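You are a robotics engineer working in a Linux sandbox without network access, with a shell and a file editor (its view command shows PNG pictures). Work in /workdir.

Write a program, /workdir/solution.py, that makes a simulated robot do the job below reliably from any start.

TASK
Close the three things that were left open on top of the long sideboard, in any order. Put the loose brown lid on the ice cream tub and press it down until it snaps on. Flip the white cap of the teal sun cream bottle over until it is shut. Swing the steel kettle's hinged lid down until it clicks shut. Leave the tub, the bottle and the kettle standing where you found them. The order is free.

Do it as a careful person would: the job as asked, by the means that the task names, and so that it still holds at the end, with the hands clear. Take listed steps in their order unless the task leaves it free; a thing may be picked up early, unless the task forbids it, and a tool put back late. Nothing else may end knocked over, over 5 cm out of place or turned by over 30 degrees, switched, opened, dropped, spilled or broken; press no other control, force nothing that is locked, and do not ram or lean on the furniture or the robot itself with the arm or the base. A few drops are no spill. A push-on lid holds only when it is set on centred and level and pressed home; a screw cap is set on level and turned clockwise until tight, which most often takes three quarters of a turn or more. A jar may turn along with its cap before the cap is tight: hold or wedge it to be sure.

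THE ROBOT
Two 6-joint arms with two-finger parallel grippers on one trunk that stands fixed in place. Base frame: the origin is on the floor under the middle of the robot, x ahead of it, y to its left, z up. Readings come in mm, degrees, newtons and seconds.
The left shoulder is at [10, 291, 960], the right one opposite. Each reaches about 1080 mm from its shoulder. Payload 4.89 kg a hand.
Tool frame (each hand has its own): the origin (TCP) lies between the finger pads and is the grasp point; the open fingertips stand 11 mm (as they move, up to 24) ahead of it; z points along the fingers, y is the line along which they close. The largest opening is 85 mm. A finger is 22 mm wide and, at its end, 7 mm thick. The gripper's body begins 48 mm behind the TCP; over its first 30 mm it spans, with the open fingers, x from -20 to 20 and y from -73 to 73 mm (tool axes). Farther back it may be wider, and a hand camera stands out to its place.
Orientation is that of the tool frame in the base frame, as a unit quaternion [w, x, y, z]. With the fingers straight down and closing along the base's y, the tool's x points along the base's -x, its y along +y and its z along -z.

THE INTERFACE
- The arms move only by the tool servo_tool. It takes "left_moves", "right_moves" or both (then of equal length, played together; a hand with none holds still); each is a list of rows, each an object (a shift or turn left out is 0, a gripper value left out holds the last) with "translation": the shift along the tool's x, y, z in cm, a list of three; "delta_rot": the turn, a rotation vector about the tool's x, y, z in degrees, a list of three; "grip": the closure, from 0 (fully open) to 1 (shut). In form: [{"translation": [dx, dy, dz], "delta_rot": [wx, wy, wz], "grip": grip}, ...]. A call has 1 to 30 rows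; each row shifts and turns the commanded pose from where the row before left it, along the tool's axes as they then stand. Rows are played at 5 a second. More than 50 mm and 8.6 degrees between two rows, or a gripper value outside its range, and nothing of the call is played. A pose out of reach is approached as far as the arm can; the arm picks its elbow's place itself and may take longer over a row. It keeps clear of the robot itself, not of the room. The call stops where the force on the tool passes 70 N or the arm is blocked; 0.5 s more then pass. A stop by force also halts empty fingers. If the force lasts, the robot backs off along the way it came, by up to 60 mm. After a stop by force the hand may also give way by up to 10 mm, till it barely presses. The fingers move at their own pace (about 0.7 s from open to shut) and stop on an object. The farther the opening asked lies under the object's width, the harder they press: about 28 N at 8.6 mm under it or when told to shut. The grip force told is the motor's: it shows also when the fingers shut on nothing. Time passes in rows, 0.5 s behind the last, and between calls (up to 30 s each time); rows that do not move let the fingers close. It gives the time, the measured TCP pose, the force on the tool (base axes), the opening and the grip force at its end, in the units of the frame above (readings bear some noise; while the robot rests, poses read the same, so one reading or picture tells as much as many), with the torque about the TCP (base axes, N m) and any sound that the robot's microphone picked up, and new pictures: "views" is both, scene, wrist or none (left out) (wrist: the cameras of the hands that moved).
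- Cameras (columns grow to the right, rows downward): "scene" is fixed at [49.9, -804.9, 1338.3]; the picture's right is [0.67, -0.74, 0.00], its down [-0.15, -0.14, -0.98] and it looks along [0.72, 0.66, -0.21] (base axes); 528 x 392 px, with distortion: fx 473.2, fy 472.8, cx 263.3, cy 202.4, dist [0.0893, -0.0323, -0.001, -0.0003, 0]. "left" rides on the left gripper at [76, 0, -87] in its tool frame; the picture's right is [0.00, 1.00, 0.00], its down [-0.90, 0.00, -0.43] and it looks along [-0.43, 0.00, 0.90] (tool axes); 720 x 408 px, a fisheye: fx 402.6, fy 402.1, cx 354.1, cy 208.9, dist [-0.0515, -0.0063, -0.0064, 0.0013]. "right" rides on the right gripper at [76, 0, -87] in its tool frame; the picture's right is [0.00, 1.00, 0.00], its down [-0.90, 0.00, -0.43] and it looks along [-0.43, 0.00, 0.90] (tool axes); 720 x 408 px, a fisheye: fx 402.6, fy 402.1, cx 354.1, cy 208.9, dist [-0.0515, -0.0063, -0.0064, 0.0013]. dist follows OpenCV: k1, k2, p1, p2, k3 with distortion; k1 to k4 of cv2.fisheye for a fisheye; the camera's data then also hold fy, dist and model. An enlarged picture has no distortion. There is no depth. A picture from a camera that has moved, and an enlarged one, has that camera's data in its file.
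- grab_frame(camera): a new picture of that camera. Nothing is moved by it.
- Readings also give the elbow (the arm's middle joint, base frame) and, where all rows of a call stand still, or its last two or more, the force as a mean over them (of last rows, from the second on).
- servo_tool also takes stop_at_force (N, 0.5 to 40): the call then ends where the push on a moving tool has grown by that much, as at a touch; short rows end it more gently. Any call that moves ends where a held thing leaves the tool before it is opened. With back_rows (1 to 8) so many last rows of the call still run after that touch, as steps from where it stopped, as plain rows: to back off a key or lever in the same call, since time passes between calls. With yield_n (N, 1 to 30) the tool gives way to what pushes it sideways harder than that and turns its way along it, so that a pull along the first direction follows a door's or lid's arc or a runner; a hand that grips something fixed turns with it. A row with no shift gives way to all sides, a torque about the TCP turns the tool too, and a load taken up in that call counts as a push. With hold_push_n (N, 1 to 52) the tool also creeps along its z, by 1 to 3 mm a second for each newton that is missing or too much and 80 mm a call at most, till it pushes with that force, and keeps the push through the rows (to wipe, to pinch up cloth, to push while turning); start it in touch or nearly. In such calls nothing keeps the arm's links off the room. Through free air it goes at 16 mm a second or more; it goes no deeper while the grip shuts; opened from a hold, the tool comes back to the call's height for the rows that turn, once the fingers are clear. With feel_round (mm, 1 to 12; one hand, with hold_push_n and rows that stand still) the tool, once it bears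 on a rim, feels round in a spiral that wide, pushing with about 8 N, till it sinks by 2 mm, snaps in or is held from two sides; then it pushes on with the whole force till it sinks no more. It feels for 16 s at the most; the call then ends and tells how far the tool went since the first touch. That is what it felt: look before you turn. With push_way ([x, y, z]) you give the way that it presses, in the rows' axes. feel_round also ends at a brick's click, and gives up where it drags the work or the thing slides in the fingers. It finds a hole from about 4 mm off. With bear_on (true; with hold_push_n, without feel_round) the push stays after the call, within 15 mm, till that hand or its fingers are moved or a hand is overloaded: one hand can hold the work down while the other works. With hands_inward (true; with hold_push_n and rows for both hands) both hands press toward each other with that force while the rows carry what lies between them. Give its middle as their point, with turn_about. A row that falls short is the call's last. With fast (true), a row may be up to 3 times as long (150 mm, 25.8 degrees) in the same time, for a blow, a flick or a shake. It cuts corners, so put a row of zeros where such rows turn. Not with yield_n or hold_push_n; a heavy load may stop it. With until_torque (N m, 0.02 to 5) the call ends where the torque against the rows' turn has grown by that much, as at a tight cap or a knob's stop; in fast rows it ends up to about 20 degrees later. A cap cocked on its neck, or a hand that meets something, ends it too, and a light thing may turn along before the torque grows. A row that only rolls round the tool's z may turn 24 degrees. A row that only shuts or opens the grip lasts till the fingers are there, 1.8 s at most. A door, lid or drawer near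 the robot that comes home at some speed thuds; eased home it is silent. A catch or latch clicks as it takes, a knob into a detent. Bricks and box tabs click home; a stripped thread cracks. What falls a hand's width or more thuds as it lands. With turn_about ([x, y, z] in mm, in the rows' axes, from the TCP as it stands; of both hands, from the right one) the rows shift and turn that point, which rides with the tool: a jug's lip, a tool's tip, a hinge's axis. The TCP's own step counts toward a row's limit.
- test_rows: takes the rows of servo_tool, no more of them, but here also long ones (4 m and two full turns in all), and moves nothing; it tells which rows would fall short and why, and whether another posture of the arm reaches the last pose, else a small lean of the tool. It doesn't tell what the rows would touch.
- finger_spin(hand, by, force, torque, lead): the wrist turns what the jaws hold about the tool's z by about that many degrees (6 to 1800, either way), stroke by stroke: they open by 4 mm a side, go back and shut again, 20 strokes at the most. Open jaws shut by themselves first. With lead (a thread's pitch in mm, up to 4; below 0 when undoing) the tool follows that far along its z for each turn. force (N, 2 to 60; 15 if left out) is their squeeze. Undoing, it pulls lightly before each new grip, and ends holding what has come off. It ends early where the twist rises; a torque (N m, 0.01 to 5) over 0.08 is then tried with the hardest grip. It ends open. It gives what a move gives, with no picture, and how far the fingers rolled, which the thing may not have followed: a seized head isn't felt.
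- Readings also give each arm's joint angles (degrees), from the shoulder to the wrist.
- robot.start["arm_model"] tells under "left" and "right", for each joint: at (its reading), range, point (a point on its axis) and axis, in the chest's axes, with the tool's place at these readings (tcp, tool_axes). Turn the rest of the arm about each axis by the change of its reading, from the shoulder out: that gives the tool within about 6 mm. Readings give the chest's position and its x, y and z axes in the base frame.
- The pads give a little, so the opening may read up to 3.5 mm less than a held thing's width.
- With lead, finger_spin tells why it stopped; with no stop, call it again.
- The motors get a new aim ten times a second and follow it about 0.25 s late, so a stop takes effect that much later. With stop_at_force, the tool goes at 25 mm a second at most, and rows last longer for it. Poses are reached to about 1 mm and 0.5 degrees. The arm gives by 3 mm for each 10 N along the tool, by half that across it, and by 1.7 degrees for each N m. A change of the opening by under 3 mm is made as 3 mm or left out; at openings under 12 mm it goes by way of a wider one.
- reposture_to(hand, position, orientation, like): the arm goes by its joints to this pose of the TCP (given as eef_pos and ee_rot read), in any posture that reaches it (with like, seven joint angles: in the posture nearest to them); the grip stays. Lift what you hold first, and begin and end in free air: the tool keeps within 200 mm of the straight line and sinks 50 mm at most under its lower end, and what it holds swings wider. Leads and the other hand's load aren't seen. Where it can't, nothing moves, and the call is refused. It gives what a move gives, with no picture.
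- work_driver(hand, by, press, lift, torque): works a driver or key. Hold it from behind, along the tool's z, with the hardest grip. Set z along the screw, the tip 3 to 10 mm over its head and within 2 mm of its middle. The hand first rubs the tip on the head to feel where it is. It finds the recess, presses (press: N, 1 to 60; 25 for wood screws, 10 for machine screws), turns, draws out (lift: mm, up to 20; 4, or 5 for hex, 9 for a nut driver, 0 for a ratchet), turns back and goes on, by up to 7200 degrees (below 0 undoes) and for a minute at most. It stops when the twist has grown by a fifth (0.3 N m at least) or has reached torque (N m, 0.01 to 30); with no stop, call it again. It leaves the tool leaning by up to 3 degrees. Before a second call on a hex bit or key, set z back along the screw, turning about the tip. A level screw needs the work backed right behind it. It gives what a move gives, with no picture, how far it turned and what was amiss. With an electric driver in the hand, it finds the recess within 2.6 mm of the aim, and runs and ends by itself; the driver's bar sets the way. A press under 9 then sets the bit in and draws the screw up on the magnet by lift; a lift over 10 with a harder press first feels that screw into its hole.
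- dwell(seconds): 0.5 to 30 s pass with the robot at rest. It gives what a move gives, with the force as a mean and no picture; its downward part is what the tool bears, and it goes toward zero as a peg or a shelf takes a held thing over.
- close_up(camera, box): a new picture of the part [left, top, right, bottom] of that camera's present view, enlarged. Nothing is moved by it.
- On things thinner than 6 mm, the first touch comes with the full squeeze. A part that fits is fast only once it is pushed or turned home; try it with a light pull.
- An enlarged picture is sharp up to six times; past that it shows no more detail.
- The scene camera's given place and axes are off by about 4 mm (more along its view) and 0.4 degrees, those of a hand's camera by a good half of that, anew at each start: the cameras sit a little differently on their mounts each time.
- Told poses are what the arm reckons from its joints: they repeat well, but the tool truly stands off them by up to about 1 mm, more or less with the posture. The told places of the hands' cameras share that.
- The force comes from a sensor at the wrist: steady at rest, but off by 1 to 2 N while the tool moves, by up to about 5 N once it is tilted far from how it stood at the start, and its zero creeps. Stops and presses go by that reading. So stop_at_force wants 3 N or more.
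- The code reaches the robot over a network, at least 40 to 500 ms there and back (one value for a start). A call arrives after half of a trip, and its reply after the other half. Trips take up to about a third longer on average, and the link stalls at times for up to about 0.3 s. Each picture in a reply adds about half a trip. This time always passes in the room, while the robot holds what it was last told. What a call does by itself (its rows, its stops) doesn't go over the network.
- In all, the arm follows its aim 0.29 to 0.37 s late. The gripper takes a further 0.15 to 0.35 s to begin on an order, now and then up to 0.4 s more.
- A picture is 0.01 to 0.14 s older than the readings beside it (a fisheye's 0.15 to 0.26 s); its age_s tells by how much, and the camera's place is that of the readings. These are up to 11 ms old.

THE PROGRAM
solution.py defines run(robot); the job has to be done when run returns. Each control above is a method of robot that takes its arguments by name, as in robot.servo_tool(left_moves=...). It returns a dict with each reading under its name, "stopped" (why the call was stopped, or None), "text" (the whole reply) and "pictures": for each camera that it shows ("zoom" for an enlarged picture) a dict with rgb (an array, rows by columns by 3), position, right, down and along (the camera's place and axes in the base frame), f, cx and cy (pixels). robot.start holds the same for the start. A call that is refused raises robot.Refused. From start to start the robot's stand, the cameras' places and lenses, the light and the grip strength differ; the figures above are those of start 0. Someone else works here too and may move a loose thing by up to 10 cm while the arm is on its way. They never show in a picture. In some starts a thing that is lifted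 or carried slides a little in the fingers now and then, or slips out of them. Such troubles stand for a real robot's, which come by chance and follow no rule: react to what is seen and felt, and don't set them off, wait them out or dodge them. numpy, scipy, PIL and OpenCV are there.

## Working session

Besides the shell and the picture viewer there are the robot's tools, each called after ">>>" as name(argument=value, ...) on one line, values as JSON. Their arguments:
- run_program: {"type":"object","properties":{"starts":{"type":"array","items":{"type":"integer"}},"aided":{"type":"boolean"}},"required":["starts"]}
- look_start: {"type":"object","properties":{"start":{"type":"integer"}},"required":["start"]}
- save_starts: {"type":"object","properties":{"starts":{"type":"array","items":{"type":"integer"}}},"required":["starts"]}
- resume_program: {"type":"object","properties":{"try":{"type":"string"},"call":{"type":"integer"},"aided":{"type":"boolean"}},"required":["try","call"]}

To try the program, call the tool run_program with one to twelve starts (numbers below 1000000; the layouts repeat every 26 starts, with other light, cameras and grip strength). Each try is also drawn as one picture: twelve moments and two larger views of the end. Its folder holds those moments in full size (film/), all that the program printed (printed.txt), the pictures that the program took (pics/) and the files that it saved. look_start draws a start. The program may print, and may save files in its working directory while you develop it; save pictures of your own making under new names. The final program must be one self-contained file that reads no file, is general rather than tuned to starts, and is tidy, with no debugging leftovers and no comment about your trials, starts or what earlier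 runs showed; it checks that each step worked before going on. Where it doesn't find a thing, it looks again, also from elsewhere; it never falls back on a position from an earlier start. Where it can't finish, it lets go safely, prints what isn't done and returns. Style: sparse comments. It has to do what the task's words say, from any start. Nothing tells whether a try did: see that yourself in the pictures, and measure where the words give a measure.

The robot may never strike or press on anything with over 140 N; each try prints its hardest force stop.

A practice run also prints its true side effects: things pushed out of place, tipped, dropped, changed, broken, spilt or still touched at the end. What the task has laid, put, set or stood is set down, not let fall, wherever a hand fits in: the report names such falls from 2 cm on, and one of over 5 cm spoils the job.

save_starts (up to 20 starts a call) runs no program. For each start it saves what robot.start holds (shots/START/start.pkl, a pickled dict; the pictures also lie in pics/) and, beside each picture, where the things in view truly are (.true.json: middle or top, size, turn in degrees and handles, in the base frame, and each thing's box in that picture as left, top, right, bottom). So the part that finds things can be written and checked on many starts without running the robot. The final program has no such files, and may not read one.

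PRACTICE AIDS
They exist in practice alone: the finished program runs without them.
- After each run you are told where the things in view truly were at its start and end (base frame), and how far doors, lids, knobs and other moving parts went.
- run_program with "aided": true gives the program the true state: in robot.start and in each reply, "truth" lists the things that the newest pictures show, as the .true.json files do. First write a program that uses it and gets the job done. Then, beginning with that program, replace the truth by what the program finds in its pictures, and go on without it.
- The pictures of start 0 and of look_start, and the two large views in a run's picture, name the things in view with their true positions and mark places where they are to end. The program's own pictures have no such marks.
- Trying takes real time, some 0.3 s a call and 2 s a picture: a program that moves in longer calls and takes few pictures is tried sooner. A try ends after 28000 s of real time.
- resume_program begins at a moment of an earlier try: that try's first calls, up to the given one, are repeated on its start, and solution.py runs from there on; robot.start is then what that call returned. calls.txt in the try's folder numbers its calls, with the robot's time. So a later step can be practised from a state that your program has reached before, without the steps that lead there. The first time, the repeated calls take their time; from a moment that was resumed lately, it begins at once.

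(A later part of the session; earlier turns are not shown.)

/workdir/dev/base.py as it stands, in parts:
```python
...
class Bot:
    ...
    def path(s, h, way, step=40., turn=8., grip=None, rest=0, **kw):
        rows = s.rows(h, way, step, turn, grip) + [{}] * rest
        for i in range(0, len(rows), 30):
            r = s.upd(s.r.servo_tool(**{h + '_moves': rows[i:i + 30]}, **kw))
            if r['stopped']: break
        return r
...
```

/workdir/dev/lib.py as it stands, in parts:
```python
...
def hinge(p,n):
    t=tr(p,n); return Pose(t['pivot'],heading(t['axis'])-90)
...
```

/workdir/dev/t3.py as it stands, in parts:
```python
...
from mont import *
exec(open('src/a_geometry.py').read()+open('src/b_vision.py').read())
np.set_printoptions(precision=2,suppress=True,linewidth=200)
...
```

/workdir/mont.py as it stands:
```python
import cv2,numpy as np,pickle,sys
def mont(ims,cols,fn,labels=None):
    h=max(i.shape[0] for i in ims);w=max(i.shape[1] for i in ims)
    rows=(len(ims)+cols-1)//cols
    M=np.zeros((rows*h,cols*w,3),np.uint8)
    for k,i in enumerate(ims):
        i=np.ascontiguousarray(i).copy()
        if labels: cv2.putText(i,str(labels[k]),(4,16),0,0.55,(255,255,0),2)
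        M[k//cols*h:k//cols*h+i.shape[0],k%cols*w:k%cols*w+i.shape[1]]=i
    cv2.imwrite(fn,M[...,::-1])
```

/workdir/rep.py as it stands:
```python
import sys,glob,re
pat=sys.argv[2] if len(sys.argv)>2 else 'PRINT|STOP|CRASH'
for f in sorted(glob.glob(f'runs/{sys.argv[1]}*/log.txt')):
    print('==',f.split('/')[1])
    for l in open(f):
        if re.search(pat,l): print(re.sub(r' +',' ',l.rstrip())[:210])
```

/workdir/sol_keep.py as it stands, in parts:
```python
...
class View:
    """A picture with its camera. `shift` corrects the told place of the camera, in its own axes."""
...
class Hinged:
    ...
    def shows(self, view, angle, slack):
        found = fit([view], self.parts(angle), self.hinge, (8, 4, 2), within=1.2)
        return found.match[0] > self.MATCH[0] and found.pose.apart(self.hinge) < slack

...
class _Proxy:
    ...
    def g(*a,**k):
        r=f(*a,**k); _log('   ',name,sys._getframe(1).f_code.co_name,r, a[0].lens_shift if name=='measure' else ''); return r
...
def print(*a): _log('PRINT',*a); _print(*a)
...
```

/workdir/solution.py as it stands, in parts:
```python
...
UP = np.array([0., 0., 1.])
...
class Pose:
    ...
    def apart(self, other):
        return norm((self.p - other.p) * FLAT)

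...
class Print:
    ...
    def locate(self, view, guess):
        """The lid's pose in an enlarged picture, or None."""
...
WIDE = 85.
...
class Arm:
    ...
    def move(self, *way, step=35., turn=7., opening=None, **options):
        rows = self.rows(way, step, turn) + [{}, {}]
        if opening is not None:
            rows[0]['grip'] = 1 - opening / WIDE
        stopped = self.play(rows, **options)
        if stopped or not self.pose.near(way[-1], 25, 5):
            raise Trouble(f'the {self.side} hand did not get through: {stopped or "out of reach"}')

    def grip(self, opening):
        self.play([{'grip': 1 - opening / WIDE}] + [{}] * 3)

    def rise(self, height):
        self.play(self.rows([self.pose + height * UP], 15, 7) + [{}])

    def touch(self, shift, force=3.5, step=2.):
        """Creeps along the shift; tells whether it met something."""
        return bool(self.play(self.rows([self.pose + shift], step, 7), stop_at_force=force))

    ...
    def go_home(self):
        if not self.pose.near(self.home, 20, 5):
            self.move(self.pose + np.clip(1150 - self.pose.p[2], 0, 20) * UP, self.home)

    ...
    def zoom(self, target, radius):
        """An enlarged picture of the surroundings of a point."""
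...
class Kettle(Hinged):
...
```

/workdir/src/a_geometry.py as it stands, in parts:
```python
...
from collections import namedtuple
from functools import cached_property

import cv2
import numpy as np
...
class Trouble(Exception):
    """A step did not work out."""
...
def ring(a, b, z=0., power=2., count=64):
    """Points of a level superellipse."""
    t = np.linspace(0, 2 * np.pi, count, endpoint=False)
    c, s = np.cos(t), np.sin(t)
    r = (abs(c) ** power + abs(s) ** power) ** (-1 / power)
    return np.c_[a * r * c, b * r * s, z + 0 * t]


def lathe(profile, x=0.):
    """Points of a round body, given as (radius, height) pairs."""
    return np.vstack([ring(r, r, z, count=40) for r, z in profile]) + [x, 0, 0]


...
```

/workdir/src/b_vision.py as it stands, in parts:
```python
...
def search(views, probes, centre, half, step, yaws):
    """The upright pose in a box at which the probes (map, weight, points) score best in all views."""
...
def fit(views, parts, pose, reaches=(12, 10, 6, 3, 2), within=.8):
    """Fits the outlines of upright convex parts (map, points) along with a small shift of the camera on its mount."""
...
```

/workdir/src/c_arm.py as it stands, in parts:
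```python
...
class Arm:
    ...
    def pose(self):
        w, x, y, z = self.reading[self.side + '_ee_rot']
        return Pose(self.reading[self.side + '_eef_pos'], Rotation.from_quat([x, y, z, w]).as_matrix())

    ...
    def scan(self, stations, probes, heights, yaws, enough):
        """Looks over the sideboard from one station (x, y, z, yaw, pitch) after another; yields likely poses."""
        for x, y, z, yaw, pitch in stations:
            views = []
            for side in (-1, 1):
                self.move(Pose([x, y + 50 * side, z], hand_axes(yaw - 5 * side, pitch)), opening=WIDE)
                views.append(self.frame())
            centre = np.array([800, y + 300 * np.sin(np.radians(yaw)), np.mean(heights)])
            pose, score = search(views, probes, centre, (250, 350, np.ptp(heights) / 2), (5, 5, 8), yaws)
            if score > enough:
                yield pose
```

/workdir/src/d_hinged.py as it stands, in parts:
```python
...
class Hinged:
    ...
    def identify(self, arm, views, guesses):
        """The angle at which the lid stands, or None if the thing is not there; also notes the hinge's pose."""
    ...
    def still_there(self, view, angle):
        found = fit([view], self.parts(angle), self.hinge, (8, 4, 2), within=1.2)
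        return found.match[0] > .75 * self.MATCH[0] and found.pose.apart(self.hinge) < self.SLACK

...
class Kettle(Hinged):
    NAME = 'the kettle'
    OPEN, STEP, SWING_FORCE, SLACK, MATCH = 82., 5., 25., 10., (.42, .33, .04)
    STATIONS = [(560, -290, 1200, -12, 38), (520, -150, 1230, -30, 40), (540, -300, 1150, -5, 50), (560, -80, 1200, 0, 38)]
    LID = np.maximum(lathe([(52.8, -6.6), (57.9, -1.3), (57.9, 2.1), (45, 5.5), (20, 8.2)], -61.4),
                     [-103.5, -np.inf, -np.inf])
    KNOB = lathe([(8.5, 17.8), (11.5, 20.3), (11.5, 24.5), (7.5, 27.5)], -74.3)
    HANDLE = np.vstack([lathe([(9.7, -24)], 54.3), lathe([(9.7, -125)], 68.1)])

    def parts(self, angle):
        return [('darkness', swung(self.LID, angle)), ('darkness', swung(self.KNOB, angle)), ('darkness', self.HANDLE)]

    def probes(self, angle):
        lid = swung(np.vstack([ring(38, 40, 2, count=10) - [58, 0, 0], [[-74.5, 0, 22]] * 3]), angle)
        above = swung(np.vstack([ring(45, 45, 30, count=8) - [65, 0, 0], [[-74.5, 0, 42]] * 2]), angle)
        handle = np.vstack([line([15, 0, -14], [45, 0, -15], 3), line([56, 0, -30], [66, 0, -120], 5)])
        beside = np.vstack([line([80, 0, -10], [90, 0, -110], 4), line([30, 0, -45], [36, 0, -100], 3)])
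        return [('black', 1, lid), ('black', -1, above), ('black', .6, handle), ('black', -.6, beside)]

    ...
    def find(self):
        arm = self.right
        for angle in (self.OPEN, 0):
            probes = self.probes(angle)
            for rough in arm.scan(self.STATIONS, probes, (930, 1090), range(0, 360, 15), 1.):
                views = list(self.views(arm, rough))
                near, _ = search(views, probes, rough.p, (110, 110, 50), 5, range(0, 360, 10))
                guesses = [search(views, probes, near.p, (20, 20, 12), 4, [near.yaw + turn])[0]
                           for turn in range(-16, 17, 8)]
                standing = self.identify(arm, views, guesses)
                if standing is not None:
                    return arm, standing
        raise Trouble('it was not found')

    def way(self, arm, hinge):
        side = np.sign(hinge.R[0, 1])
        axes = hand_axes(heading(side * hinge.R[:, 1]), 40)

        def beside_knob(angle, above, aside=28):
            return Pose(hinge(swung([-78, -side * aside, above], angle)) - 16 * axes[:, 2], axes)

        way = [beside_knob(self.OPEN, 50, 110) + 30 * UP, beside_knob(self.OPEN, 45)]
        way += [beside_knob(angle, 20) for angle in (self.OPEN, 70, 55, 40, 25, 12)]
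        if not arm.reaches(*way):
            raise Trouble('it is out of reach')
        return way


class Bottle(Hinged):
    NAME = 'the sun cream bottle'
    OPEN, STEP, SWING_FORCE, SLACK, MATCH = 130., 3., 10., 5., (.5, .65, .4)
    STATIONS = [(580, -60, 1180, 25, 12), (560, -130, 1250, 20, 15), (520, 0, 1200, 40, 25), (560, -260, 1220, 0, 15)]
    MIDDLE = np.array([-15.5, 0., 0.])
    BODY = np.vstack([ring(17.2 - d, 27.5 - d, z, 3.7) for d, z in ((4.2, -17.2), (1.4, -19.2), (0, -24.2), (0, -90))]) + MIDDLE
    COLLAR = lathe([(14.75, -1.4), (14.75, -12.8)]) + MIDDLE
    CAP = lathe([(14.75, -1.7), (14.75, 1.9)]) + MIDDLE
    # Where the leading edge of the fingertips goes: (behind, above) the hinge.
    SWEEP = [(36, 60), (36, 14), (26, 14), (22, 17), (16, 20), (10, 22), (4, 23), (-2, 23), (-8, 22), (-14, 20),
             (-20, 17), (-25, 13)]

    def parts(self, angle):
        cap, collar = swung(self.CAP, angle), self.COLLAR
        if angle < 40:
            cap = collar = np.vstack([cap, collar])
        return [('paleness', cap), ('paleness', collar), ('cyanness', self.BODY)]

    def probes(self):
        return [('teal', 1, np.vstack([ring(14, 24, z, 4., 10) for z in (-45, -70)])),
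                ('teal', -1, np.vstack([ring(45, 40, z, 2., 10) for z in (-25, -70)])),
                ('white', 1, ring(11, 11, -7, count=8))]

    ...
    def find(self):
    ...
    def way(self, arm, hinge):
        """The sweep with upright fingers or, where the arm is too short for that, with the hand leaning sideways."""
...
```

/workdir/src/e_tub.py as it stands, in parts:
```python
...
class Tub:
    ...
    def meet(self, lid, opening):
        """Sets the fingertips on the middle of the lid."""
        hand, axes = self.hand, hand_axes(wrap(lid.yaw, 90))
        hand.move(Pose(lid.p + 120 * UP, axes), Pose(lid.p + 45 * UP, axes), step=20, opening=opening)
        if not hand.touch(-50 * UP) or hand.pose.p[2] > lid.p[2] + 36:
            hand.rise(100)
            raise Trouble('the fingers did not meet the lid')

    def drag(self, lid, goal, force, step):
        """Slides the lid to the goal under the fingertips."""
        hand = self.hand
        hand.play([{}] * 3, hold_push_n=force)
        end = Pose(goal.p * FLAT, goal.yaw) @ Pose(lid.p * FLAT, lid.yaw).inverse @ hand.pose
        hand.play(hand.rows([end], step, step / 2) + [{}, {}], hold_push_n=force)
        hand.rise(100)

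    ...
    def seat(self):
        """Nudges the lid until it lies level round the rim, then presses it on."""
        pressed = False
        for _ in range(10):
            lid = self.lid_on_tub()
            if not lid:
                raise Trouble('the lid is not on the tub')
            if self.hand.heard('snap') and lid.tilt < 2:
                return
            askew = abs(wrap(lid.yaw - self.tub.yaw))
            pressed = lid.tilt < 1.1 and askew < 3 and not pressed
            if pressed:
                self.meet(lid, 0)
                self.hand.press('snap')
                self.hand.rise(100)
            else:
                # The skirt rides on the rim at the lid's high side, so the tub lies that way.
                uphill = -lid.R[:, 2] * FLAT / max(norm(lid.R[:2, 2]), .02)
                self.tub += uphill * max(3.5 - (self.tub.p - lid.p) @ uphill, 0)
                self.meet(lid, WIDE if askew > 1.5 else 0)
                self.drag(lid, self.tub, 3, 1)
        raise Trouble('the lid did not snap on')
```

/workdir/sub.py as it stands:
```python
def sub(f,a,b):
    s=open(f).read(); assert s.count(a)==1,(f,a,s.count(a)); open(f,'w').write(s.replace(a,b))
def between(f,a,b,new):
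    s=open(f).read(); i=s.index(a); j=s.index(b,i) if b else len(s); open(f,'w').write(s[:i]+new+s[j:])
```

>>> run_program(starts=[117,122,130,131,132,133,134,135], aided=true)

```text
start 117: the program ran to its end; ended at 273 s after 161 calls; force stops 0; side effects: none; picture: runs/020_start117/film.png
truly, at the start (base frame, mm): ice cream tub middle [743.0, 148.0, 839.0], turned -93.0 degrees; flip cap middle [741.0, -2.0, 948.0], turned to 130.0 degrees (shut 0.0, open 130.0); kettle lid middle [843.0, -395.0, 1069.0], turned to 81.8 degrees (shut 0.0, open 82.0); sun cream bottle middle [715.0, -1.0, 866.0], turned -93.0 degrees
truly, at the end (base frame, mm): ice cream tub middle [743.0, 148.0, 839.0], turned -93.0 degrees; flip cap middle [714.0, -1.0, 938.0], turned to 0.0 degrees (shut 0.0, open 130.0); kettle lid middle [840.0, -445.0, 1012.0], turned to -0.0 degrees (shut 0.0, open 82.0)
truly, parts that move: flip cap turns from 0 (shut) to 130 (open) degrees: 130 at the start, 0 to 130 on the way, 0 at the end; kettle lid turns from 0 (shut) to 82 (open) degrees: 81.8 at the start, -0 to 81.8 on the way, -0 at the end; kettle switch turns from 0 (shut) to 14 (open) degrees: 0 at the start, 0 to 0 on the way, 0 at the end; china drawer slides from 0 (shut) to 303 (open) mm: 0 at the start, 0 to 0 on the way, 0 at the end
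All three are closed.

start 122: the program ran to its end; ended at 242 s after 153 calls; force stops 0; side effects: none; picture: runs/020_start122/film.png
truly, at the start (base frame, mm): ice cream tub middle [723.0, 250.0, 839.0], turned -84.0 degrees; flip cap middle [744.0, 101.0, 948.0], turned to 130.0 degrees (shut 0.0, open 130.0); kettle lid middle [907.0, -271.0, 1069.0], turned to 81.8 degrees (shut 0.0, open 82.0)
truly, at the end (base frame, mm): ice cream tub middle [723.0, 250.0, 839.0], turned -84.0 degrees; flip cap middle [718.0, 98.0, 938.0], turned to -0.0 degrees (shut 0.0, open 130.0); kettle lid middle [912.0, -320.0, 1012.0], turned to -0.0 degrees (shut 0.0, open 82.0)
truly, parts that move: flip cap turns from 0 (shut) to 130 (open) degrees: 130 at the start, -0 to 130 on the way, -0 at the end; kettle lid turns from 0 (shut) to 82 (open) degrees: 81.8 at the start, -0 to 81.8 on the way, -0 at the end; kettle switch turns from 0 (shut) to 14 (open) degrees: 0 at the start, 0 to 0 on the way, 0 at the end; china drawer slides from 0 (shut) to 303 (open) mm: 0 at the start, 0 to 0 on the way, 0 at the end
All three are closed.

start 130: the program ran to its end; ended at 254 s after 155 calls; force stops 0; side effects: none; picture: runs/020_start130/film.png
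truly, at the start (base frame, mm): ice cream tub middle [791.0, 83.0, 839.0], turned -97.0 degrees; flip cap middle [779.0, -67.0, 948.0], turned to 130.0 degrees (shut 0.0, open 130.0); kettle lid middle [855.0, -466.0, 1069.0], turned to 81.8 degrees (shut 0.0, open 82.0)
truly, at the end (base frame, mm): ice cream tub middle [792.0, 82.0, 839.0], turned -97.0 degrees; flip cap middle [753.0, -64.0, 938.0], turned to 0.0 degrees (shut 0.0, open 130.0); kettle lid middle [849.0, -515.0, 1012.0], turned to -0.0 degrees (shut 0.0, open 82.0)
truly, parts that move: flip cap turns from 0 (shut) to 130 (open) degrees: 130 at the start, 0 to 130 on the way, 0 at the end; kettle lid turns from 0 (shut) to 82 (open) degrees: 81.8 at the start, -0 to 81.8 on the way, -0 at the end; kettle switch turns from 0 (shut) to 14 (open) degrees: 0 at the start, 0 to 0 on the way, 0 at the end; china drawer slides from 0 (shut) to 303 (open) mm: 0 at the start, 0 to 0 on the way, 0 at the end
All three are closed.

start 131: the program ran to its end; ended at 262 s after 156 calls; force stops 0; side effects: none; picture: runs/020_start131/film.png
truly, at the start (base frame, mm): ice cream tub middle [697.0, 270.0, 839.0], turned -84.0 degrees; flip cap middle [719.0, 122.0, 948.0], turned to 130.0 degrees (shut 0.0, open 130.0); kettle lid middle [883.0, -250.0, 1069.0], turned to 81.8 degrees (shut 0.0, open 82.0)
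truly, at the end (base frame, mm): ice cream tub middle [697.0, 270.0, 839.0], turned -84.0 degrees; flip cap middle [693.0, 119.0, 938.0], turned to -0.0 degrees (shut 0.0, open 130.0); kettle lid middle [889.0, -299.0, 1012.0], turned to -0.0 degrees (shut 0.0, open 82.0); lid middle [697.0, 270.0, 883.0], turned 96.0 degrees
truly, parts that move: flip cap turns from 0 (shut) to 130 (open) degrees: 130 at the start, -0 to 130 on the way, -0 at the end; kettle lid turns from 0 (shut) to 82 (open) degrees: 81.8 at the start, -0 to 81.8 on the way, -0 at the end; kettle switch turns from 0 (shut) to 14 (open) degrees: 0 at the start, 0 to 0 on the way, 0 at the end; china drawer slides from 0 (shut) to 303 (open) mm: 0 at the start, 0 to 0 on the way, 0 at the end
All three are closed.

start 132: the program ran to its end; ended at 272 s after 159 calls; force stops 0; side effects: none; picture: runs/020_start132/film.png
truly, at the start (base frame, mm): ice cream tub middle [706.0, 224.0, 839.0], turned -91.0 degrees; flip cap middle [710.0, 74.0, 948.0], turned to 130.0 degrees (shut 0.0, open 130.0); kettle lid middle [828.0, -315.0, 1069.0], turned to 81.8 degrees (shut 0.0, open 82.0)
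truly, at the end (base frame, mm): ice cream tub middle [707.0, 224.0, 839.0], turned -91.0 degrees; flip cap middle [684.0, 74.0, 938.0], turned to -0.0 degrees (shut 0.0, open 130.0); kettle lid middle [827.0, -364.0, 1012.0], turned to -0.0 degrees (shut 0.0, open 82.0); lid middle [707.0, 224.0, 883.0], turned 88.0 degrees
truly, parts that move: flip cap turns from 0 (shut) to 130 (open) degrees: 130 at the start, -0 to 130 on the way, -0 at the end; kettle lid turns from 0 (shut) to 82 (open) degrees: 81.8 at the start, -0 to 81.8 on the way, -0 at the end; kettle switch turns from 0 (shut) to 14 (open) degrees: 0 at the start, 0 to 0 on the way, 0 at the end; china drawer slides from 0 (shut) to 303 (open) mm: 0 at the start, 0 to 0 on the way, 0 at the end
All three are closed.

start 133: the program ran to its end; ended at 308 s after 202 calls; force stops 1, the hardest at 70 N; side effects: none; picture: runs/020_start133/film.png
truly, at the start (base frame, mm): ice cream tub middle [747.0, 264.0, 839.0], turned -84.0 degrees; flip cap middle [768.0, 115.0, 948.0], turned to 130.0 degrees (shut 0.0, open 130.0); kettle lid middle [931.0, -257.0, 1069.0], turned to 81.8 degrees (shut 0.0, open 82.0)
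truly, at the end (base frame, mm): ice cream tub middle [747.0, 264.0, 839.0], turned -84.0 degrees; flip cap middle [742.0, 113.0, 938.0], turned to -0.0 degrees (shut 0.0, open 130.0); kettle lid middle [936.0, -306.0, 1012.0], turned to -0.0 degrees (shut 0.0, open 82.0)
truly, parts that move: flip cap turns from 0 (shut) to 130 (open) degrees: 130 at the start, -0 to 130 on the way, -0 at the end; kettle lid turns from 0 (shut) to 82 (open) degrees: 81.8 at the start, -0 to 81.8 on the way, -0 at the end; kettle switch turns from 0 (shut) to 14 (open) degrees: 0 at the start, 0 to 0 on the way, 0 at the end; fridge door turns from 0 (shut) to 92 (open) degrees: -0 at the start, -0 to -0 on the way, -0 at the end; china drawer slides from 0 (shut) to 303 (open) mm: 0 at the start, 0 to 0 on the way, 0 at the end
the kettle: its lid does not look shut
the kettle: the right hand did not get through: stopped in row 13 (right hand): the force on the tool passed its limit at 70 N (the readings are from after the stop); the commanded pose is now the measured one
the kettle: the right hand did not get through: stopped in row 13 (right hand): the arm was blocked; the commanded pose is now the measured one
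the kettle: the right hand did not get through: stopped in row 14 (right hand): the arm was blocked; the commanded pose is now the measured one
Not closed: the kettle

start 134: the program ran to its end; ended at 264 s after 161 calls; force stops 0; side effects: none; picture: runs/020_start134/film.png
truly, at the start (base frame, mm): ice cream tub middle [764.0, 87.0, 839.0], turned -97.0 degrees; flip cap middle [753.0, -63.0, 948.0], turned to 130.0 degrees (shut 0.0, open 130.0); kettle lid middle [831.0, -461.0, 1069.0], turned to 81.8 degrees (shut 0.0, open 82.0)
truly, at the end (base frame, mm): ice cream tub middle [764.0, 87.0, 839.0], turned -97.0 degrees; flip cap middle [726.0, -60.0, 938.0], turned to -0.0 degrees (shut 0.0, open 130.0); kettle lid middle [825.0, -511.0, 1012.0], turned to -0.0 degrees (shut 0.0, open 82.0)
truly, parts that move: flip cap turns from 0 (shut) to 130 (open) degrees: 130 at the start, -0 to 130 on the way, -0 at the end; kettle lid turns from 0 (shut) to 82 (open) degrees: 81.8 at the start, -0 to 81.8 on the way, -0 at the end; kettle switch turns from 0 (shut) to 14 (open) degrees: 0 at the start, 0 to 0 on the way, 0 at the end; china drawer slides from 0 (shut) to 303 (open) mm: 0 at the start, 0 to 0 on the way, 0 at the end
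All three are closed.

start 135: the program ran to its end; ended at 304 s after 178 calls; force stops 0; side effects: none; picture: runs/020_start135/film.png
truly, at the start (base frame, mm): ice cream tub middle [734.0, 247.0, 839.0], turned -87.0 degrees; flip cap middle [747.0, 98.0, 948.0], turned to 130.0 degrees (shut 0.0, open 130.0); kettle lid middle [890.0, -282.0, 1069.0], turned to 81.8 degrees (shut 0.0, open 82.0)
truly, at the end (base frame, mm): ice cream tub middle [734.0, 247.0, 839.0], turned -87.0 degrees; flip cap middle [721.0, 96.0, 938.0], turned to -0.0 degrees (shut 0.0, open 130.0); kettle lid middle [892.0, -332.0, 1012.0], turned to -0.0 degrees (shut 0.0, open 82.0)
truly, parts that move: flip cap turns from 0 (shut) to 130 (open) degrees: 130 at the start, -0 to 130 on the way, -0 at the end; kettle lid turns from 0 (shut) to 82 (open) degrees: 81.8 at the start, -0 to 81.8 on the way, -0 at the end; kettle switch turns from 0 (shut) to 14 (open) degrees: 0 at the start, 0 to 0 on the way, 0 at the end; china drawer slides from 0 (shut) to 303 (open) mm: 0 at the start, 0 to 0 on the way, 0 at the end
the kettle: its lid does not look shut
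the kettle: the right hand did not get through: stopped in row 12 (right hand): the arm was blocked (forearm on something outside); the commanded pose is now the measured one
the kettle: the right hand did not get through: stopped in row 12 (right hand): the arm was blocked; the commanded pose is now the measured one
the kettle: the right hand did not get through: stopped in row 12 (right hand): the arm was blocked; the commanded pose is now the measured one
Not closed: the kettle
```

```bash
cd /workdir; sed -n 34,64p runs/020_start133/log.txt | cut -c1-220; sed -n 40,62p runs/020_start135/log.txt | cut -c1-220; python3 rep.py 020 'search scan' | cut -c1-80
```

```text
25 press r t41 [898.6, -324.6, 1041.6] F [-1.4, -1.6, 19.2] op 0.0 20  ['heard: click'] TRUE kett -0.0 [930, -248, 1012] y96
26 rise r t43 [900.5, -324.7, 1099.7] F [-0.5, -0.1, -0.6] op 0.0    
28 views/look/go_look/move r t46 [781.8, -224.1, 1204.3] F [0.3, -0.3, 0.4] op 84.8    
29 views/look/zoom PIC 6 
31 views/look/go_look/move r t48 [773.7, -105.5, 1121.7] F [1.7, 1.0, 1.1] op 84.8    
32 views/look/zoom PIC 7 
34 views/look/go_look/move r t50 [709.3, -244.8, 1120.7] F [0.5, 0.5, -0.1] op 84.8    
35 views/look/zoom PIC 8 
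    fit identify <934.7 -247.0 1002.5 y100.3 t0.0> [0.1  0.   0.21] [-0.02 -0.02 -0.13] 
    fit identify <928.5 -248.4 1011.5 y95.7 t0.0> [0.39 0.42 0.18] [-0.61  1.38  0.26] 
    fit identify <928.5 -249.0 1005.1 y94.1 t0.0> [0.19 0.09 0.16] [-0.29  0.16  0.95] 
    fit identify <927.4 -248.6 1003.0 y93.1 t0.0> [0.17 0.09 0.15] [-0.06  0.06  1.12] 
    fit identify <926.8 -248.7 1002.8 y93.4 t0.0> [0.14 0.07 0.18] [-0.07  0.35  1.56] 
    fit identify <924.6 -248.8 1004.9 y90.9 t0.0> [0.08 0.04 0.16] [0.   0.05 0.62] 
    fit identify <928.7 -248.0 1001.2 y95.1 t0.0> [0.09 0.01 0.17] [-0.2   0.07 -0.48] 
    fit identify <926.8 -248.8 1001.0 y92.9 t0.0> [0.11 0.01 0.17] [-0.02  0.12  1.09] 
    fit identify <928.8 -247.9 1000.6 y94.7 t0.0> [0.08 0.04 0.18] [ 0.05 -0.03  0.15] 
    fit identify <926.8 -248.0 1000.5 y92.8 t0.0> [0.08 0.02 0.16] [ 0.01 -0.04  0.18] 
    fit identify <925.4 -248.3 1000.8 y91.4 t0.0> [0.07 0.05 0.18] [0.02 0.01 0.32] 
    fit identify <937.9 -246.1 1002.3 y103.8 t0.0> [0.07 0.04 0.2 ] [0.01 0.07 0.07] 
    fit identify <934.7 -247.0 1002.5 y100.3 t0.0> [0.1  0.   0.21] [-0.02 -0.02 -0.13] 
PRINT the kettle: its lid does not look shut
36 clear_hands/go_home/move r t57 [450.1, -261.1, 1250.5] F [0.1, -0.2, 0.9] op 84.8    
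37 find/scan/move r t59 [560.0, -340.0, 1199.5] F [0.2, -0.1, 0.6] op 84.8    
38 find/scan/frame PIC 9 
39 find/scan/move r t61 [560.0, -240.0, 1199.9] F [0.8, 0.3, 1.1] op 84.8    
40 find/scan/frame PIC 10 
    search scan (<965.0 -607.4 1058.0 y60.0 t0.0>, 0.9694285988807678) 
41 find/scan/move r t63 [519.6, -200.4, 1230.3] F [1.5, 0.9, 0.9] op 84.8    
42 find/scan/frame PIC 11 
43 find/scan/move r t65 [520.5, -99.5, 1230.4] F [1.0, 1.0, 1.1] op 84.8    
34 views/look/zoom PIC 8 
    fit identify <887.6 -277.2 1000.3 y93.6 t0.0> [0.12 0.01 0.17] [-0.17  0.04 -0.3 ] 
    fit identify <886.7 -277.1 1008.7 y93.0 t0.0> [0.42 0.58 0.16] [ 0.16  1.16 -0.83] 
    fit identify <884.9 -278.9 1007.2 y88.9 t0.0> [0.29 0.11 0.18] [-0.09 -0.14 -0.68] 
    fit identify <885.6 -279.5 1001.0 y88.0 t0.0> [0.16 0.08 0.15] [0.08 0.15 1.46] 
    fit identify <879.6 -279.7 1005.5 y84.3 t0.0> [0.12 0.08 0.17] [0.06 0.23 1.49] 
    fit identify <887.4 -278.2 999.1 y91.3 t0.0> [0.13 0.02 0.15] [-0.11  0.03  0.27] 
    fit identify <885.4 -278.0 999.1 y90.5 t0.0> [0.1  0.01 0.15] [0.04 0.06 0.38] 
    fit identify <885.6 -278.3 998.6 y90.1 t0.0> [0.1  0.01 0.14] [-0.16  0.08  0.6 ] 
    fit identify <886.6 -278.9 997.5 y89.3 t0.0> [0.08 0.01 0.16] [-0.23  0.02  0.11] 
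    fit identify <895.7 -276.6 996.5 y100.0 t0.0> [0.08 0.   0.18] [-0.09  0.17 -0.55] 
    fit identify <892.6 -275.8 999.9 y98.6 t0.0> [0.1  0.   0.16] [0.23 0.02 0.14] 
    fit identify <889.5 -276.3 1000.3 y96.2 t0.0> [0.08 0.04 0.14] [0.01 0.16 0.45] 
    fit identify <887.6 -277.2 1000.3 y93.6 t0.0> [0.12 0.01 0.17] [-0.17  0.04 -0.3 ] 
PRINT the kettle: its lid does not look shut
35 clear_hands/go_home/move r t59 [449.7, -260.5, 1249.1] F [0.0, 0.7, -0.3] op 85.2    
36 find/scan/move r t62 [560.4, -339.2, 1200.0] F [-0.8, 0.5, -0.5] op 85.2    
37 find/scan/frame PIC 9 
38 find/scan/move r t64 [559.8, -239.8, 1200.2] F [-0.2, 0.1, -0.3] op 85.2    
39 find/scan/frame PIC 10 
    search scan (<940.0 -592.4 1058.0 y60.0 t0.0>, 1.027999997138977) 
41 find/views/look/go_look/move r t69 [734.1, -482.6, 1241.4] F [0.6, -0.2, 0.2] op 85.2  STOP stopped in row 12 (right hand): the arm was blocked (forearm on something outside); the commanded pose is now the measured on
PRINT the kettle: the right hand did not get through: stopped in row 12 (right hand): the arm was blocked (forearm on something outside); the commanded pose is now the measured one
== 020_start117
 search scan (<830.0 -387.4 1010.0 y75.0 t0.0>, 1.4632858037948608)
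 search scan (<715.0 1.8 940.0 y150.0 t0.0>, 1.6644999980926514)
 search scan (<745.0 145.0 869.0 y88.0 t0.0>, 1.462499976158142)
 search scan (<750.0 315.0 799.2 y176.0 t0.0>, 1.686500072479248)
== 020_start122
 search scan (<910.0 -262.4 1002.0 y90.0 t0.0>, 1.483892798423767)
 search scan (<720.0 101.8 932.0 y150.0 t0.0>, 1.753000020980835)
 search scan (<720.0 250.0 877.0 y96.0 t0.0>, 1.3734374046325684)
 search scan (<700.0 415.0 807.1 y8.0 t0.0>, 1.6974999904632568)
== 020_start130
 search scan (<875.0 -462.4 1002.0 y75.0 t0.0>, 1.4148213863372803)
 search scan (<750.0 -63.2 940.0 y150.0 t0.0>, 1.7980000972747803)
 search scan (<795.0 75.0 869.0 y88.0 t0.0>, 1.3875623941421509)
 search scan (<810.0 250.0 798.6 y168.0 t0.0>, 1.649999976158142)
== 020_start131
 search scan (<895.0 -237.4 1002.0 y90.0 t0.0>, 1.417681336402893)
 search scan (<695.0 116.8 940.0 y120.0 t0.0>, 1.7407500743865967)
 search scan (<695.0 270.0 877.0 y96.0 t0.0>, 1.4781248569488525)
 search scan (<680.0 435.0 799.0 y8.0 t0.0>, 1.6964285373687744)
== 020_start132
 search scan (<815.0 -312.4 1010.0 y90.0 t0.0>, 1.411945104598999)
 search scan (<685.0 71.8 940.0 y150.0 t0.0>, 1.7317500114440918)
 search scan (<710.0 225.0 869.0 y88.0 t0.0>, 1.3841667175292969)
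 search scan (<705.0 390.0 805.6 y0.0 t0.0>, 1.6903095245361328)
== 020_start133
 search scan (<925.0 -252.4 1002.0 y90.0 t0.0>, 1.4652528762817383)
 search scan (<965.0 -607.4 1058.0 y60.0 t0.0>, 0.9694285988807678)
 search scan (<1040.0 -200.0 1090.0 y-105.0 t0.0>, 0.9377856850624084)
 search scan (<1035.0 -586.1 1074.0 y60.0 t0.0>, 1.0562307834625244)
 search scan (<940.0 -592.4 1066.0 y60.0 t0.0>, 0.9484285712242126)
 search scan (<1040.0 -200.0 1082.0 y-105.0 t0.0>, 0.9335357546806335)
 search scan (<1005.0 -571.1 1082.0 y60.0 t0.0>, 1.0534999370574951)
 search scan (<965.0 -602.4 1042.0 y60.0 t0.0>, 0.9670000076293945)
 search scan (<1040.0 -200.0 1082.0 y-105.0 t0.0>, 0.9392856955528259)
 search scan (<1050.0 -591.1 1082.0 y60.0 t0.0>, 1.0812499523162842)
 search scan (<740.0 111.8 932.0 y30.0 t0.0>, 1.7517499923706055)
 search scan (<750.0 265.0 869.0 y96.0 t0.0>, 1.381791591644287)
 search scan (<730.0 430.0 799.1 y8.0 t0.0>, 1.7000000476837158)
== 020_start134
 search scan (<840.0 -457.4 1002.0 y60.0 t0.0>, 1.3755165338516235)
 search scan (<725.0 -58.2 940.0 y150.0 t0.0>, 1.7962501049041748)
 search scan (<770.0 85.0 869.0 y80.0 t0.0>, 1.4967291355133057)
 search scan (<780.0 255.0 807.1 y176.0 t0.0>, 1.6507141590118408)
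== 020_start135
 search scan (<885.0 -282.4 1010.0 y90.0 t0.0>, 1.5177143812179565)
 search scan (<940.0 -592.4 1058.0 y60.0 t0.0>, 1.027999997138977)
 search scan (<1015.0 -642.4 1010.0 y60.0 t0.0>, 1.0332307815551758)
 search scan (<960.0 -607.4 1050.0 y60.0 t0.0>, 1.0552500486373901)
 search scan (<725.0 91.8 932.0 y150.0 t0.0>, 1.7179999351501465)
 search scan (<730.0 245.0 877.0 y96.0 t0.0>, 1.3745625019073486)
 search scan (<720.0 415.0 796.4 y8.0 t0.0>, 1.686333179473877)
```

```bash
cd /workdir; cat > dev/best.py <<'E'
import sys,glob,re
import numpy as np
for f in sorted(glob.glob(f'runs/{sys.argv[1]}*/log.txt')):
    o=f.split('/')[1]; cur=[]
    for l in list(open(f))+['']:
        m=re.search(r'fit identify <(.*?)> \[(.*?)\]',l)
        if m: cur.append((np.array(m[2].split(),float),len(cur)))
        elif cur and 'search' not in l:
            b=max(cur,key=lambda c:c[0].mean()); o+=f' | {b[1]}/{len(cur)} {b[0]}'; cur=[]
    print(o)
E
python3 dev/best.py 020; python3 rep.py 020 'still_there' | cut -c1-90 | paste - - -
```

```text
020_start117 | 1/5 [0.59 0.62 0.18] | 1/13 [0.46 0.55 0.17] | 0/12 [0.83 0.93 0.69] | 2/13 [0.76 0.76 0.65]
020_start122 | 3/5 [0.63 0.55 0.21] | 1/13 [0.47 0.43 0.19] | 0/12 [0.84 0.96 0.69] | 2/13 [0.79 0.79 0.68]
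020_start130 | 2/5 [0.59 0.6  0.17] | 1/13 [0.5  0.55 0.17] | 11/12 [0.77 0.97 0.7 ] | 2/13 [0.84 0.84 0.66]
020_start131 | 4/5 [0.65 0.57 0.19] | 1/13 [0.45 0.45 0.22] | 11/12 [0.85 0.94 0.73] | 2/13 [0.76 0.76 0.65]
020_start132 | 3/5 [0.59 0.57 0.16] | 1/13 [0.45 0.65 0.16] | 0/12 [0.83 0.93 0.69] | 2/13 [0.79 0.79 0.7 ]
020_start133 | 3/5 [0.64 0.55 0.22] | 1/13 [0.39 0.42 0.18] | 1/12 [0.87 0.96 0.7 ] | 2/13 [0.77 0.77 0.69]
020_start134 | 2/5 [0.66 0.59 0.2 ] | 1/13 [0.46 0.5  0.17] | 0/12 [0.78 0.96 0.7 ] | 2/13 [0.79 0.79 0.65]
020_start135 | 2/5 [0.59 0.64 0.18] | 1/13 [0.42 0.58 0.16] | 1/12 [0.85 0.95 0.66] | 2/13 [0.81 0.81 0.64]
== 020_start117	 fit still_there <841.9 -386.2 1012.5 y86.3 t0.0> [0.47 0.62 0.1 ] [0. 0. 0.]	 fit still_there <730.8 -2.9 934.9 y-2.8 t0.0> [0.78 0.94 0.77] [ 0. -0. -0.]
== 020_start122	 fit still_there <902.4 -261.5 1012.1 y95.6 t0.0> [0.48 0.5 0.29] [-0. 0. 0.]	 fit still_there <734.7 101.0 935.2 y6.0 t0.0> [0.79 0.79 0.78] [ 0. -0. -0.]
== 020_start130	 fit still_there <856.2 -457.6 1011.0 y83.2 t0.0> [0.58 0.33 0.3 ] [ 0. 0. -0.]	 fit still_there <768.2 -66.0 934.0 y-6.6 t0.0> [0.68 0.85 0.76] [ 0. 0. -0.]
== 020_start131	 fit still_there <881.0 -240.2 1012.1 y96.0 t0.0> [0.47 0.44 0.2 ] [-0. 0. 0.]	 fit still_there <708.9 119.5 936.3 y6.2 t0.0> [0.75 0.94 0.72] [ 0. 0. -0.]
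== 020_start132	 fit still_there <826.2 -306.6 1014.0 y88.6 t0.0> [0.54 0.38 0.12] [-0. 0. 0.]	 fit still_there <700.4 74.7 934.8 y-0.7 t0.0> [0.81 0.91 0.81] [-0. 0. -0.]
== 020_start133	 fit still_there <927.3 -248.4 1010.3 y95.7 t0.0> [0.51 0.31 0.22] [0. 0. 0.]	 fit still_there <757.7 114.1 934.8 y6.1 t0.0> [0.76 0.91 0.76] [-0. 0. -0.]
== 020_start134	 fit still_there <828.1 -451.1 1012.8 y83.0 t0.0> [0.56 0.12 0.3 ] [-0. 0. 0.]	 fit still_there <743.0 -62.3 934.9 y-6.5 t0.0> [0.77 0.91 0.87] [-0. -0. -0.]
== 020_start135	 fit still_there <890.7 -278.0 1007.0 y92.2 t0.0> [0.5 0.33 0.2 ] [ 0. -0. -0.]	 fit still_there <736.7 96.8 933.7 y2.9 t0.0> [0.77 0.89 0.79] [ 0. -0. -0.]
```

```bash
cd /workdir/dev; cat > t15.py <<'E'
from lib import *
B=Bottle(None,None)
for d in sorted(glob.glob('/workdir/runs/020_*'))[:5]:
    L=pickle.load(open(d+'/log.pkl','rb'))
    op=[p for p in L if p['tag'].startswith('find/views') and p['f']>1000][:3]; cl=[p for p in L if p['tag'].startswith('views') and p['f']>1000][:3]
    T=hinge(op[0],'flip cap'); f=fit([View(p) for p in op],B.parts(130),T); o=f'{f.pose.p-T.p} '
    vs=[View(p,f.lens_shift) for p in cl]
    for dz in (0,1,2,3,4,5):
        m=np.vstack([B.CAP+[0,0,dz],B.COLLAR]); g=fit(vs,[('paleness',m),('paleness',m),('cyanness',B.BODY)],f.pose)
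        o+=f'|{dz}: {g.match[1:]} {g.pose.p[2]-f.pose.p[2]:.1f} '
    print(o)
E
python3 t15.py
```

```text
[-0.02 -0.12 -2.07] |0: [0.67 0.59] 0.5 |1: [0.87 0.61] 1.7 |2: [0.91 0.65] 1.0 |3: [0.93 0.66] 0.7 |4: [0.87 0.62] -0.1 |5: [0.73 0.6 ] -1.8 
[ 0.8   1.   -0.41] |0: [0.6  0.63] -1.7 |1: [0.82 0.63] -0.6 |2: [0.88 0.68] -1.4 |3: [0.91 0.68] -1.9 |4: [0.89 0.65] -2.2 |5: [0.74 0.56] -3.4 
[-0.05  0.24 -2.32] |0: [0.73 0.6 ] 1.2 |1: [0.86 0.64] 0.7 |2: [0.93 0.7 ] 0.3 |3: [0.93 0.64] -0.2 |4: [0.9  0.66] -0.4 |5: [0.71 0.65] 0.6 
[ 0.43 -0.12  0.43] |0: [0.67 0.56] 0.5 |1: [0.79 0.62] 0.5 |2: [0.86 0.66] -0.6 |3: [0.89 0.66] -1.2 |4: [0.87 0.6 ] -1.7 |5: [0.74 0.55] -3.0 
[ 0.99  0.38 -1.46] |0: [0.64 0.65] -0.4 |1: [0.82 0.64] 0.8 |2: [0.9 0.7] -0.1 |3: [0.92 0.68] -0.5 |4: [0.87 0.64] -1.1 |5: [0.77 0.57] -2.4 
```

```bash
cd /workdir; cat > ed.py <<'E'
from sub import *
f='src/d_hinged.py'
sub(f,"(.42, .33, .04)","(.3, .28, .04)")
sub(f,"found.match[0] > .75 * self.MATCH[0]","found.match[0] > self.MATCH[0]")
between(f,"    MIDDLE =","    def parts(self, angle):\n        cap","""    MIDDLE = np.array([-14.9, 0., 0.])
    BODY = np.vstack([ring(17.2 - inset, 27.5 - inset, z, 3.7)
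                      for inset, z in ((4.2, -18.5), (1.4, -20.5), (0, -25.5), (0, -91))]) + MIDDLE
    COLLAR = lathe([(14.75, -2.75), (14.75, -14.15)]) + MIDDLE
    CAP = lathe([(14.75, -.35), (14.75, 3.25)]) + MIDDLE
    # Where the leading edge of the fingertips goes: (behind, above) the hinge.
    SWEEP = [(37, 60), (37, 13), (26, 13), (22, 16), (16, 19), (10, 21), (4, 22), (-2, 22), (-8, 21), (-14, 19),
             (-20, 16), (-25, 12)]

""")
between(f,"        for angle in (self.OPEN, 0):","    def way(self, arm, hinge):\n        side = np.sign(hinge","""        probes = self.probes()
        scan = arm.scan(self.STATIONS, probes, (930, 1090), range(0, 360, 15), 1.18)
        for rough in chain([self.hinge] if self.hinge else [], scan):
            views = list(self.views(arm, rough))
            near, _ = search(views, probes, rough.p, (110, 110, 50), 5, range(0, 360, 10))
            guesses = [search(views, probes, near.p, (20, 20, 12), 4, [near.yaw + turn])[0] for turn in range(-16, 17, 8)]
            standing = self.identify(arm, views, [rough] + guesses)
            if standing is not None:
                return arm, standing
        raise Trouble('it was not found')

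""")
sub(f,"def probes(self, angle):","def probes(self):")
sub(f,"[[-74.5, 0, 22]] * 3]), angle)","[[-74.5, 0, 22]] * 3]), self.OPEN)")
sub(f,"[[-74.5, 0, 42]] * 2]), angle)","[[-74.5, 0, 42]] * 2]), self.OPEN)")
sub(f,"[(560, -290, 1200, -12, 38), (520, -150, 1230, -30, 40), (540, -300, 1150, -5, 50), (560, -80, 1200, 0, 38)]","[(560, -260, 1200, -15, 38), (520, -150, 1230, -30, 40), (540, -260, 1150, -25, 50), (560, -80, 1200, 0, 38)]")
sub('src/c_arm.py',"(250, 350, np.ptp","(250, 260, np.ptp")
sub('src/a_geometry.py',"from functools import cached_property\n","from functools import cached_property\nfrom itertools import chain\n")
E
python3 ed.py; cat src/*.py dev/tail.py > solution.py; python3 -c "import solution"; python3 rep.py 020 'watch_lid <|seat' | cut -c1-150 | head -60
```

```text
== 020_start117
 locate watch_lid <665.2 322.0 955.1 y-3.7 t1.3>
 locate watch_lid <743.0 149.6 928.6 y-93.1 t17.5>
 locate watch_lid <742.8 144.4 919.2 y-93.4 t1.2>
149 seat/lid_on_tub/see_lid/look/go_look/move l t250 [704.7, 146.5, 1106.5] F [0.7, 0.0, 0.5] op 85.1
150 seat/lid_on_tub/see_lid/look/zoom PIC 37
151 seat/meet/move l t254 [743.7, 148.3, 933.8] F [0.6, -0.1, 0.3] op 0.0
152 seat/meet/touch l t257 [743.5, 148.1, 912.8] F [0.2, -0.4, 0.8] op 0.0 T
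153 seat/press l t259 [743.7, 148.0, 912.6] F [0.2, -0.3, 5.5] op 0.0 5
154 seat/press l t261 [743.9, 148.0, 912.4] F [-0.8, 0.4, 9.7] op 0.0 10 TRUE lid [744, 147, 884] y87.0 t0
155 seat/press l t263 [744.1, 148.1, 912.4] F [-2.3, 0.7, 14.0] op 0.0 15
156 seat/press l t264 [743.8, 148.3, 911.1] F [-3.8, 0.8, 20.6] op 0.0 20 ['heard: snap'] TRUE lid [743, 148, 883] y87.0 t0
157 seat/rise l t267 [744.7, 147.7, 1001.9] F [0.4, -0.7, 0.2] op 0.0
159 seat/lid_on_tub/see_lid/look/go_look/move l t269 [705.8, 148.3, 1106.7] F [0.0, -0.3, 0.7] op 85.1
160 seat/lid_on_tub/see_lid/look/zoom PIC 38
== 020_start122
 locate watch_lid <620.4 411.2 954.7 y5.0 t1.4>
 locate watch_lid <720.6 252.3 953.9 y-83.7 t0.3>
 locate watch_lid <722.8 247.8 910.7 y-83.8 t1.4>
141 seat/lid_on_tub/see_lid/look/go_look/move l t221 [685.3, 250.7, 1106.8] F [0.4, 0.7, -0.2] op 85.3
142 seat/lid_on_tub/see_lid/look/zoom PIC 36
143 seat/meet/move l t224 [723.8, 251.2, 932.7] F [0.9, 0.0, 0.9] op 0.0
144 seat/meet/touch l t228 [724.0, 251.2, 912.9] F [-0.2, 0.3, 1.6] op 0.0 T
145 seat/press l t229 [724.2, 251.2, 912.7] F [-0.2, 0.3, 4.7] op 0.0 5
146 seat/press l t231 [724.5, 251.1, 912.4] F [-1.4, 0.8, 9.1] op 0.0 10
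147 seat/press l t233 [724.6, 251.1, 912.1] F [-2.7, 0.9, 15.0] op 0.0 15
148 seat/press l t235 [724.3, 251.0, 911.3] F [-4.0, 0.9, 17.0] op 0.0 20 ['heard: snap'] TRUE lid [723, 250, 883] y96.0 t0
149 seat/rise l t237 [724.2, 250.9, 1003.1] F [1.4, 1.0, 0.2] op 0.0
151 seat/lid_on_tub/see_lid/look/go_look/move l t239 [686.4, 250.8, 1105.8] F [0.7, 0.6, -0.7] op 85.3
152 seat/lid_on_tub/see_lid/look/zoom PIC 37
== 020_start130
 locate watch_lid <729.5 263.9 950.9 y-6.0 t1.0>
 locate watch_lid <789.9 84.0 950.5 y-97.0 t0.9>
 locate watch_lid <792.5 79.9 907.8 y-96.5 t1.7>
 locate watch_lid <791.1 80.6 906.8 y-97.0 t1.7>
142 seat/lid_on_tub/see_lid/look/go_look/move l t229 [754.4, 82.4, 1104.9] F [0.7, 1.1, 0.3] op 84.8
143 seat/lid_on_tub/see_lid/look/zoom PIC 37
144 seat/meet/move l t233 [792.2, 83.5, 933.4] F [-0.5, 0.5, 0.6] op 0.0
145 seat/meet/touch l t236 [792.2, 83.5, 912.8] F [-0.5, 0.2, 0.8] op 0.0 T
146 seat/press l t238 [792.3, 83.5, 912.7] F [-1.3, 0.3, 4.2] op 0.0 5
147 seat/press l t240 [792.3, 83.4, 912.5] F [-2.4, 0.7, 9.2] op 0.0 10
148 seat/press l t242 [792.4, 83.4, 912.3] F [-3.2, 1.5, 14.7] op 0.0 15 TRUE ice [792, 82, 839] y-97.0 t0
149 seat/press l t244 [792.7, 83.3, 912.1] F [-4.1, 1.7, 20.1] op 0.0 20
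150 seat/press l t245 [792.0, 83.3, 911.1] F [-5.8, 1.9, 25.6] op 0.0 27 ['heard: snap'] TRUE lid [792, 82, 883] y83.0 t0
151 seat/rise l t248 [792.1, 83.5, 997.5] F [-0.1, 0.6, -0.8] op 0.0
153 seat/lid_on_tub/see_lid/look/go_look/move l t250 [754.6, 83.6, 1106.1] F [0.6, -0.1, -0.3] op 85.1
154 seat/lid_on_tub/see_lid/look/zoom PIC 38
== 020_start131
 locate watch_lid <596.2 430.9 954.3 y6.0 t1.7>
 locate watch_lid <696.0 272.2 952.9 y-83.8 t0.7>
 locate watch_lid <696.7 267.9 911.3 y-83.9 t1.8>
142 seat/lid_on_tub/see_lid/look/go_look/move l t236 [660.0, 268.9, 1105.9] F [0.1, -0.6, -0.5] op 85.1
143 seat/lid_on_tub/see_lid/look/zoom PIC 36
144 seat/meet/move l t240 [698.4, 270.2, 932.8] F [-0.5, -0.5, 0.0] op 0.0
145 seat/meet/touch l t243 [698.6, 270.2, 912.9] F [0.1, 0.2, 0.7] op 0.0 T
146 seat/press l t245 [698.9, 270.1, 912.7] F [-0.5, 0.3, 4.1] op 0.0 5 TRUE lid [698, 270, 884] y96.0 t0
147 seat/press l t247 [699.0, 270.1, 912.6] F [-1.9, 0.6, 10.2] op 0.0 10
148 seat/press l t248 [699.1, 270.1, 912.4] F [-3.1, 0.9, 14.0] op 0.0 15
149 seat/press l t250 [699.3, 270.0, 912.2] F [-4.5, 0.6, 20.9] op 0.0 20
150 seat/press l t252 [699.3, 270.2, 912.0] F [-3.2, -0.6, 26.8] op 0.0 27
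```

```bash
cd /workdir; cat > dev/moved.py <<'E'
import glob,re,sys
import numpy as np
for f in sorted(glob.glob(f'runs/{sys.argv[1]}*/log.txt')):
    s=open(f).read(); i=s.find('slide_to_edge/drag'); s=s[:i]
    t=re.search(r'TRUE ice  \[(\d+), (-?\d+), \d+\] y(-?[\d.]+)',s)
    if not t: continue
    a=np.radians(float(t[3])+90); R=np.array([[np.cos(a),np.sin(a)],[-np.sin(a),np.cos(a)]])
    print(f.split('/')[1],[(*(R@[int(x)-int(t[1]),int(y)-int(t[2])]).round().astype(int).tolist(),int(float(w)-float(t[3]))%360) for x,y,w in re.findall(r'TRUE lid \[(\d+), (-?\d+), \d+\] y(-?[\d.]+)',s)])
E
python3 dev/moved.py 0
```

```text
013_start0 [(0, 169, 270)]
014_start116 [(0, 170, 270)]
014_start117 [(0, 169, 270), (0, 170, 270)]
014_start118 [(1, 171, 270), (1, 170, 270)]
014_start119 [(-1, 169, 270)]
014_start120 [(-1, 170, 270)]
014_start121 [(0, 170, 270), (1, 170, 270)]
014_start122 [(0, 170, 270)]
014_start123 [(-1, 171, 270)]
018_start110 [(1, 170, 270)]
018_start116 [(0, 170, 270)]
018_start117 [(0, 169, 270)]
018_start119 [(-1, 169, 270)]
018_start120 [(-1, 170, 270)]
018_start121 [(0, 170, 270)]
020_start117 [(0, 169, 270)]
020_start122 [(0, 170, 270)]
020_start130 [(0, 169, 270)]
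020_start131 [(0, 170, 270)]
020_start132 [(0, 170, 270)]
020_start133 [(0, 170, 270)]
020_start134 [(-1, 170, 270)]
020_start135 [(0, 170, 270)]
```

```bash
cd /workdir; cat > ed.py <<'E'
from sub import *
f='src/e_tub.py'
between(f,"        hand.move(Pose(lid.p + 120 * UP, axes), Pose(lid.p + 45","    def drag(","""        hand.move(Pose(lid.p + 120 * UP, axes), Pose(lid.p + 55 * UP, axes), step=20, opening=opening)
        seen = self.print.locate(hand.zoom(lid.p, 90), lid)
        if not (seen and seen.near(lid, 10, 5) and hand.touch(-60 * UP) and hand.pose.p[2] < lid.p[2] + 36):
            hand.rise(100)
            raise Trouble('the lid is no longer where it was seen')

""")
sub(f,"pressed = lid.tilt < 1.1 and askew < 3 and not pressed","pressed = lid.tilt < 1.1 and (askew < 3 or lid.apart(self.tub) > 15) and not pressed")
E
python3 ed.py; cat > dev/scen.py <<'E'

def _once(cls,name,f):
    old=getattr(cls,name)
    def g(self,*a,**k):
        setattr(cls,name,old); return f(self,old,*a,**k)
    setattr(cls,name,g)
def _fail(self,old,*a): raise Trouble('forced')
def _drop(self,old,*a): self.hand.grip(30); return old(self,*a)
def _lidoff(self,old): return old(self)+np.array([40,15,0])
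def _tuboff(self,old,lid): self.tub=Pose(self.tub.p+[60,-40,0],self.tub.yaw+15); return old(self,lid)
def _lidmove(self,old):
    lid=old(self); self.meet(lid,WIDE); self.drag(lid,Pose(lid.p+[50,15,0],lid.yaw+_ARG),5,3); self.hand.go_home(); return old(self)
def _miss(self,old,tub): return old(self,tub@Pose(_ARG[:3],_ARG[3]))
_S={0:('set_down',_fail),1:('bring_over',_drop),2:('set_down',_drop),3:('find_lid',_lidoff),4:('carry',_tuboff),5:('find_lid',_lidmove),6:('set_down',_miss)}
_run2=run
def run(robot):
    global _ARG
    import os
    k=len(open('/workdir/dev/count').read()) if os.path.exists('/workdir/dev/count') else int(robot.start['pictures']['left']['rgb'].sum())
    try: open('/workdir/dev/count','a').write('x')
    except Exception as e: _print('no count')
    s,_ARG=_LIST[k%len(_LIST)]; _print('scenario',s,_ARG)
    _once(Tub,*_S[s]); Kettle.close=Bottle.close=lambda s:None
    _run2(robot)
E
: > dev/count; (cat src/*.py dev/tail.py dev/scen.py; echo "_LIST=[(0,0),(1,0),(2,0),(3,0),(4,0),(5,15),(6,[-5,5,0,3])]") > solution.py; python3 -c "import solution"
```

```text
(no output)
```

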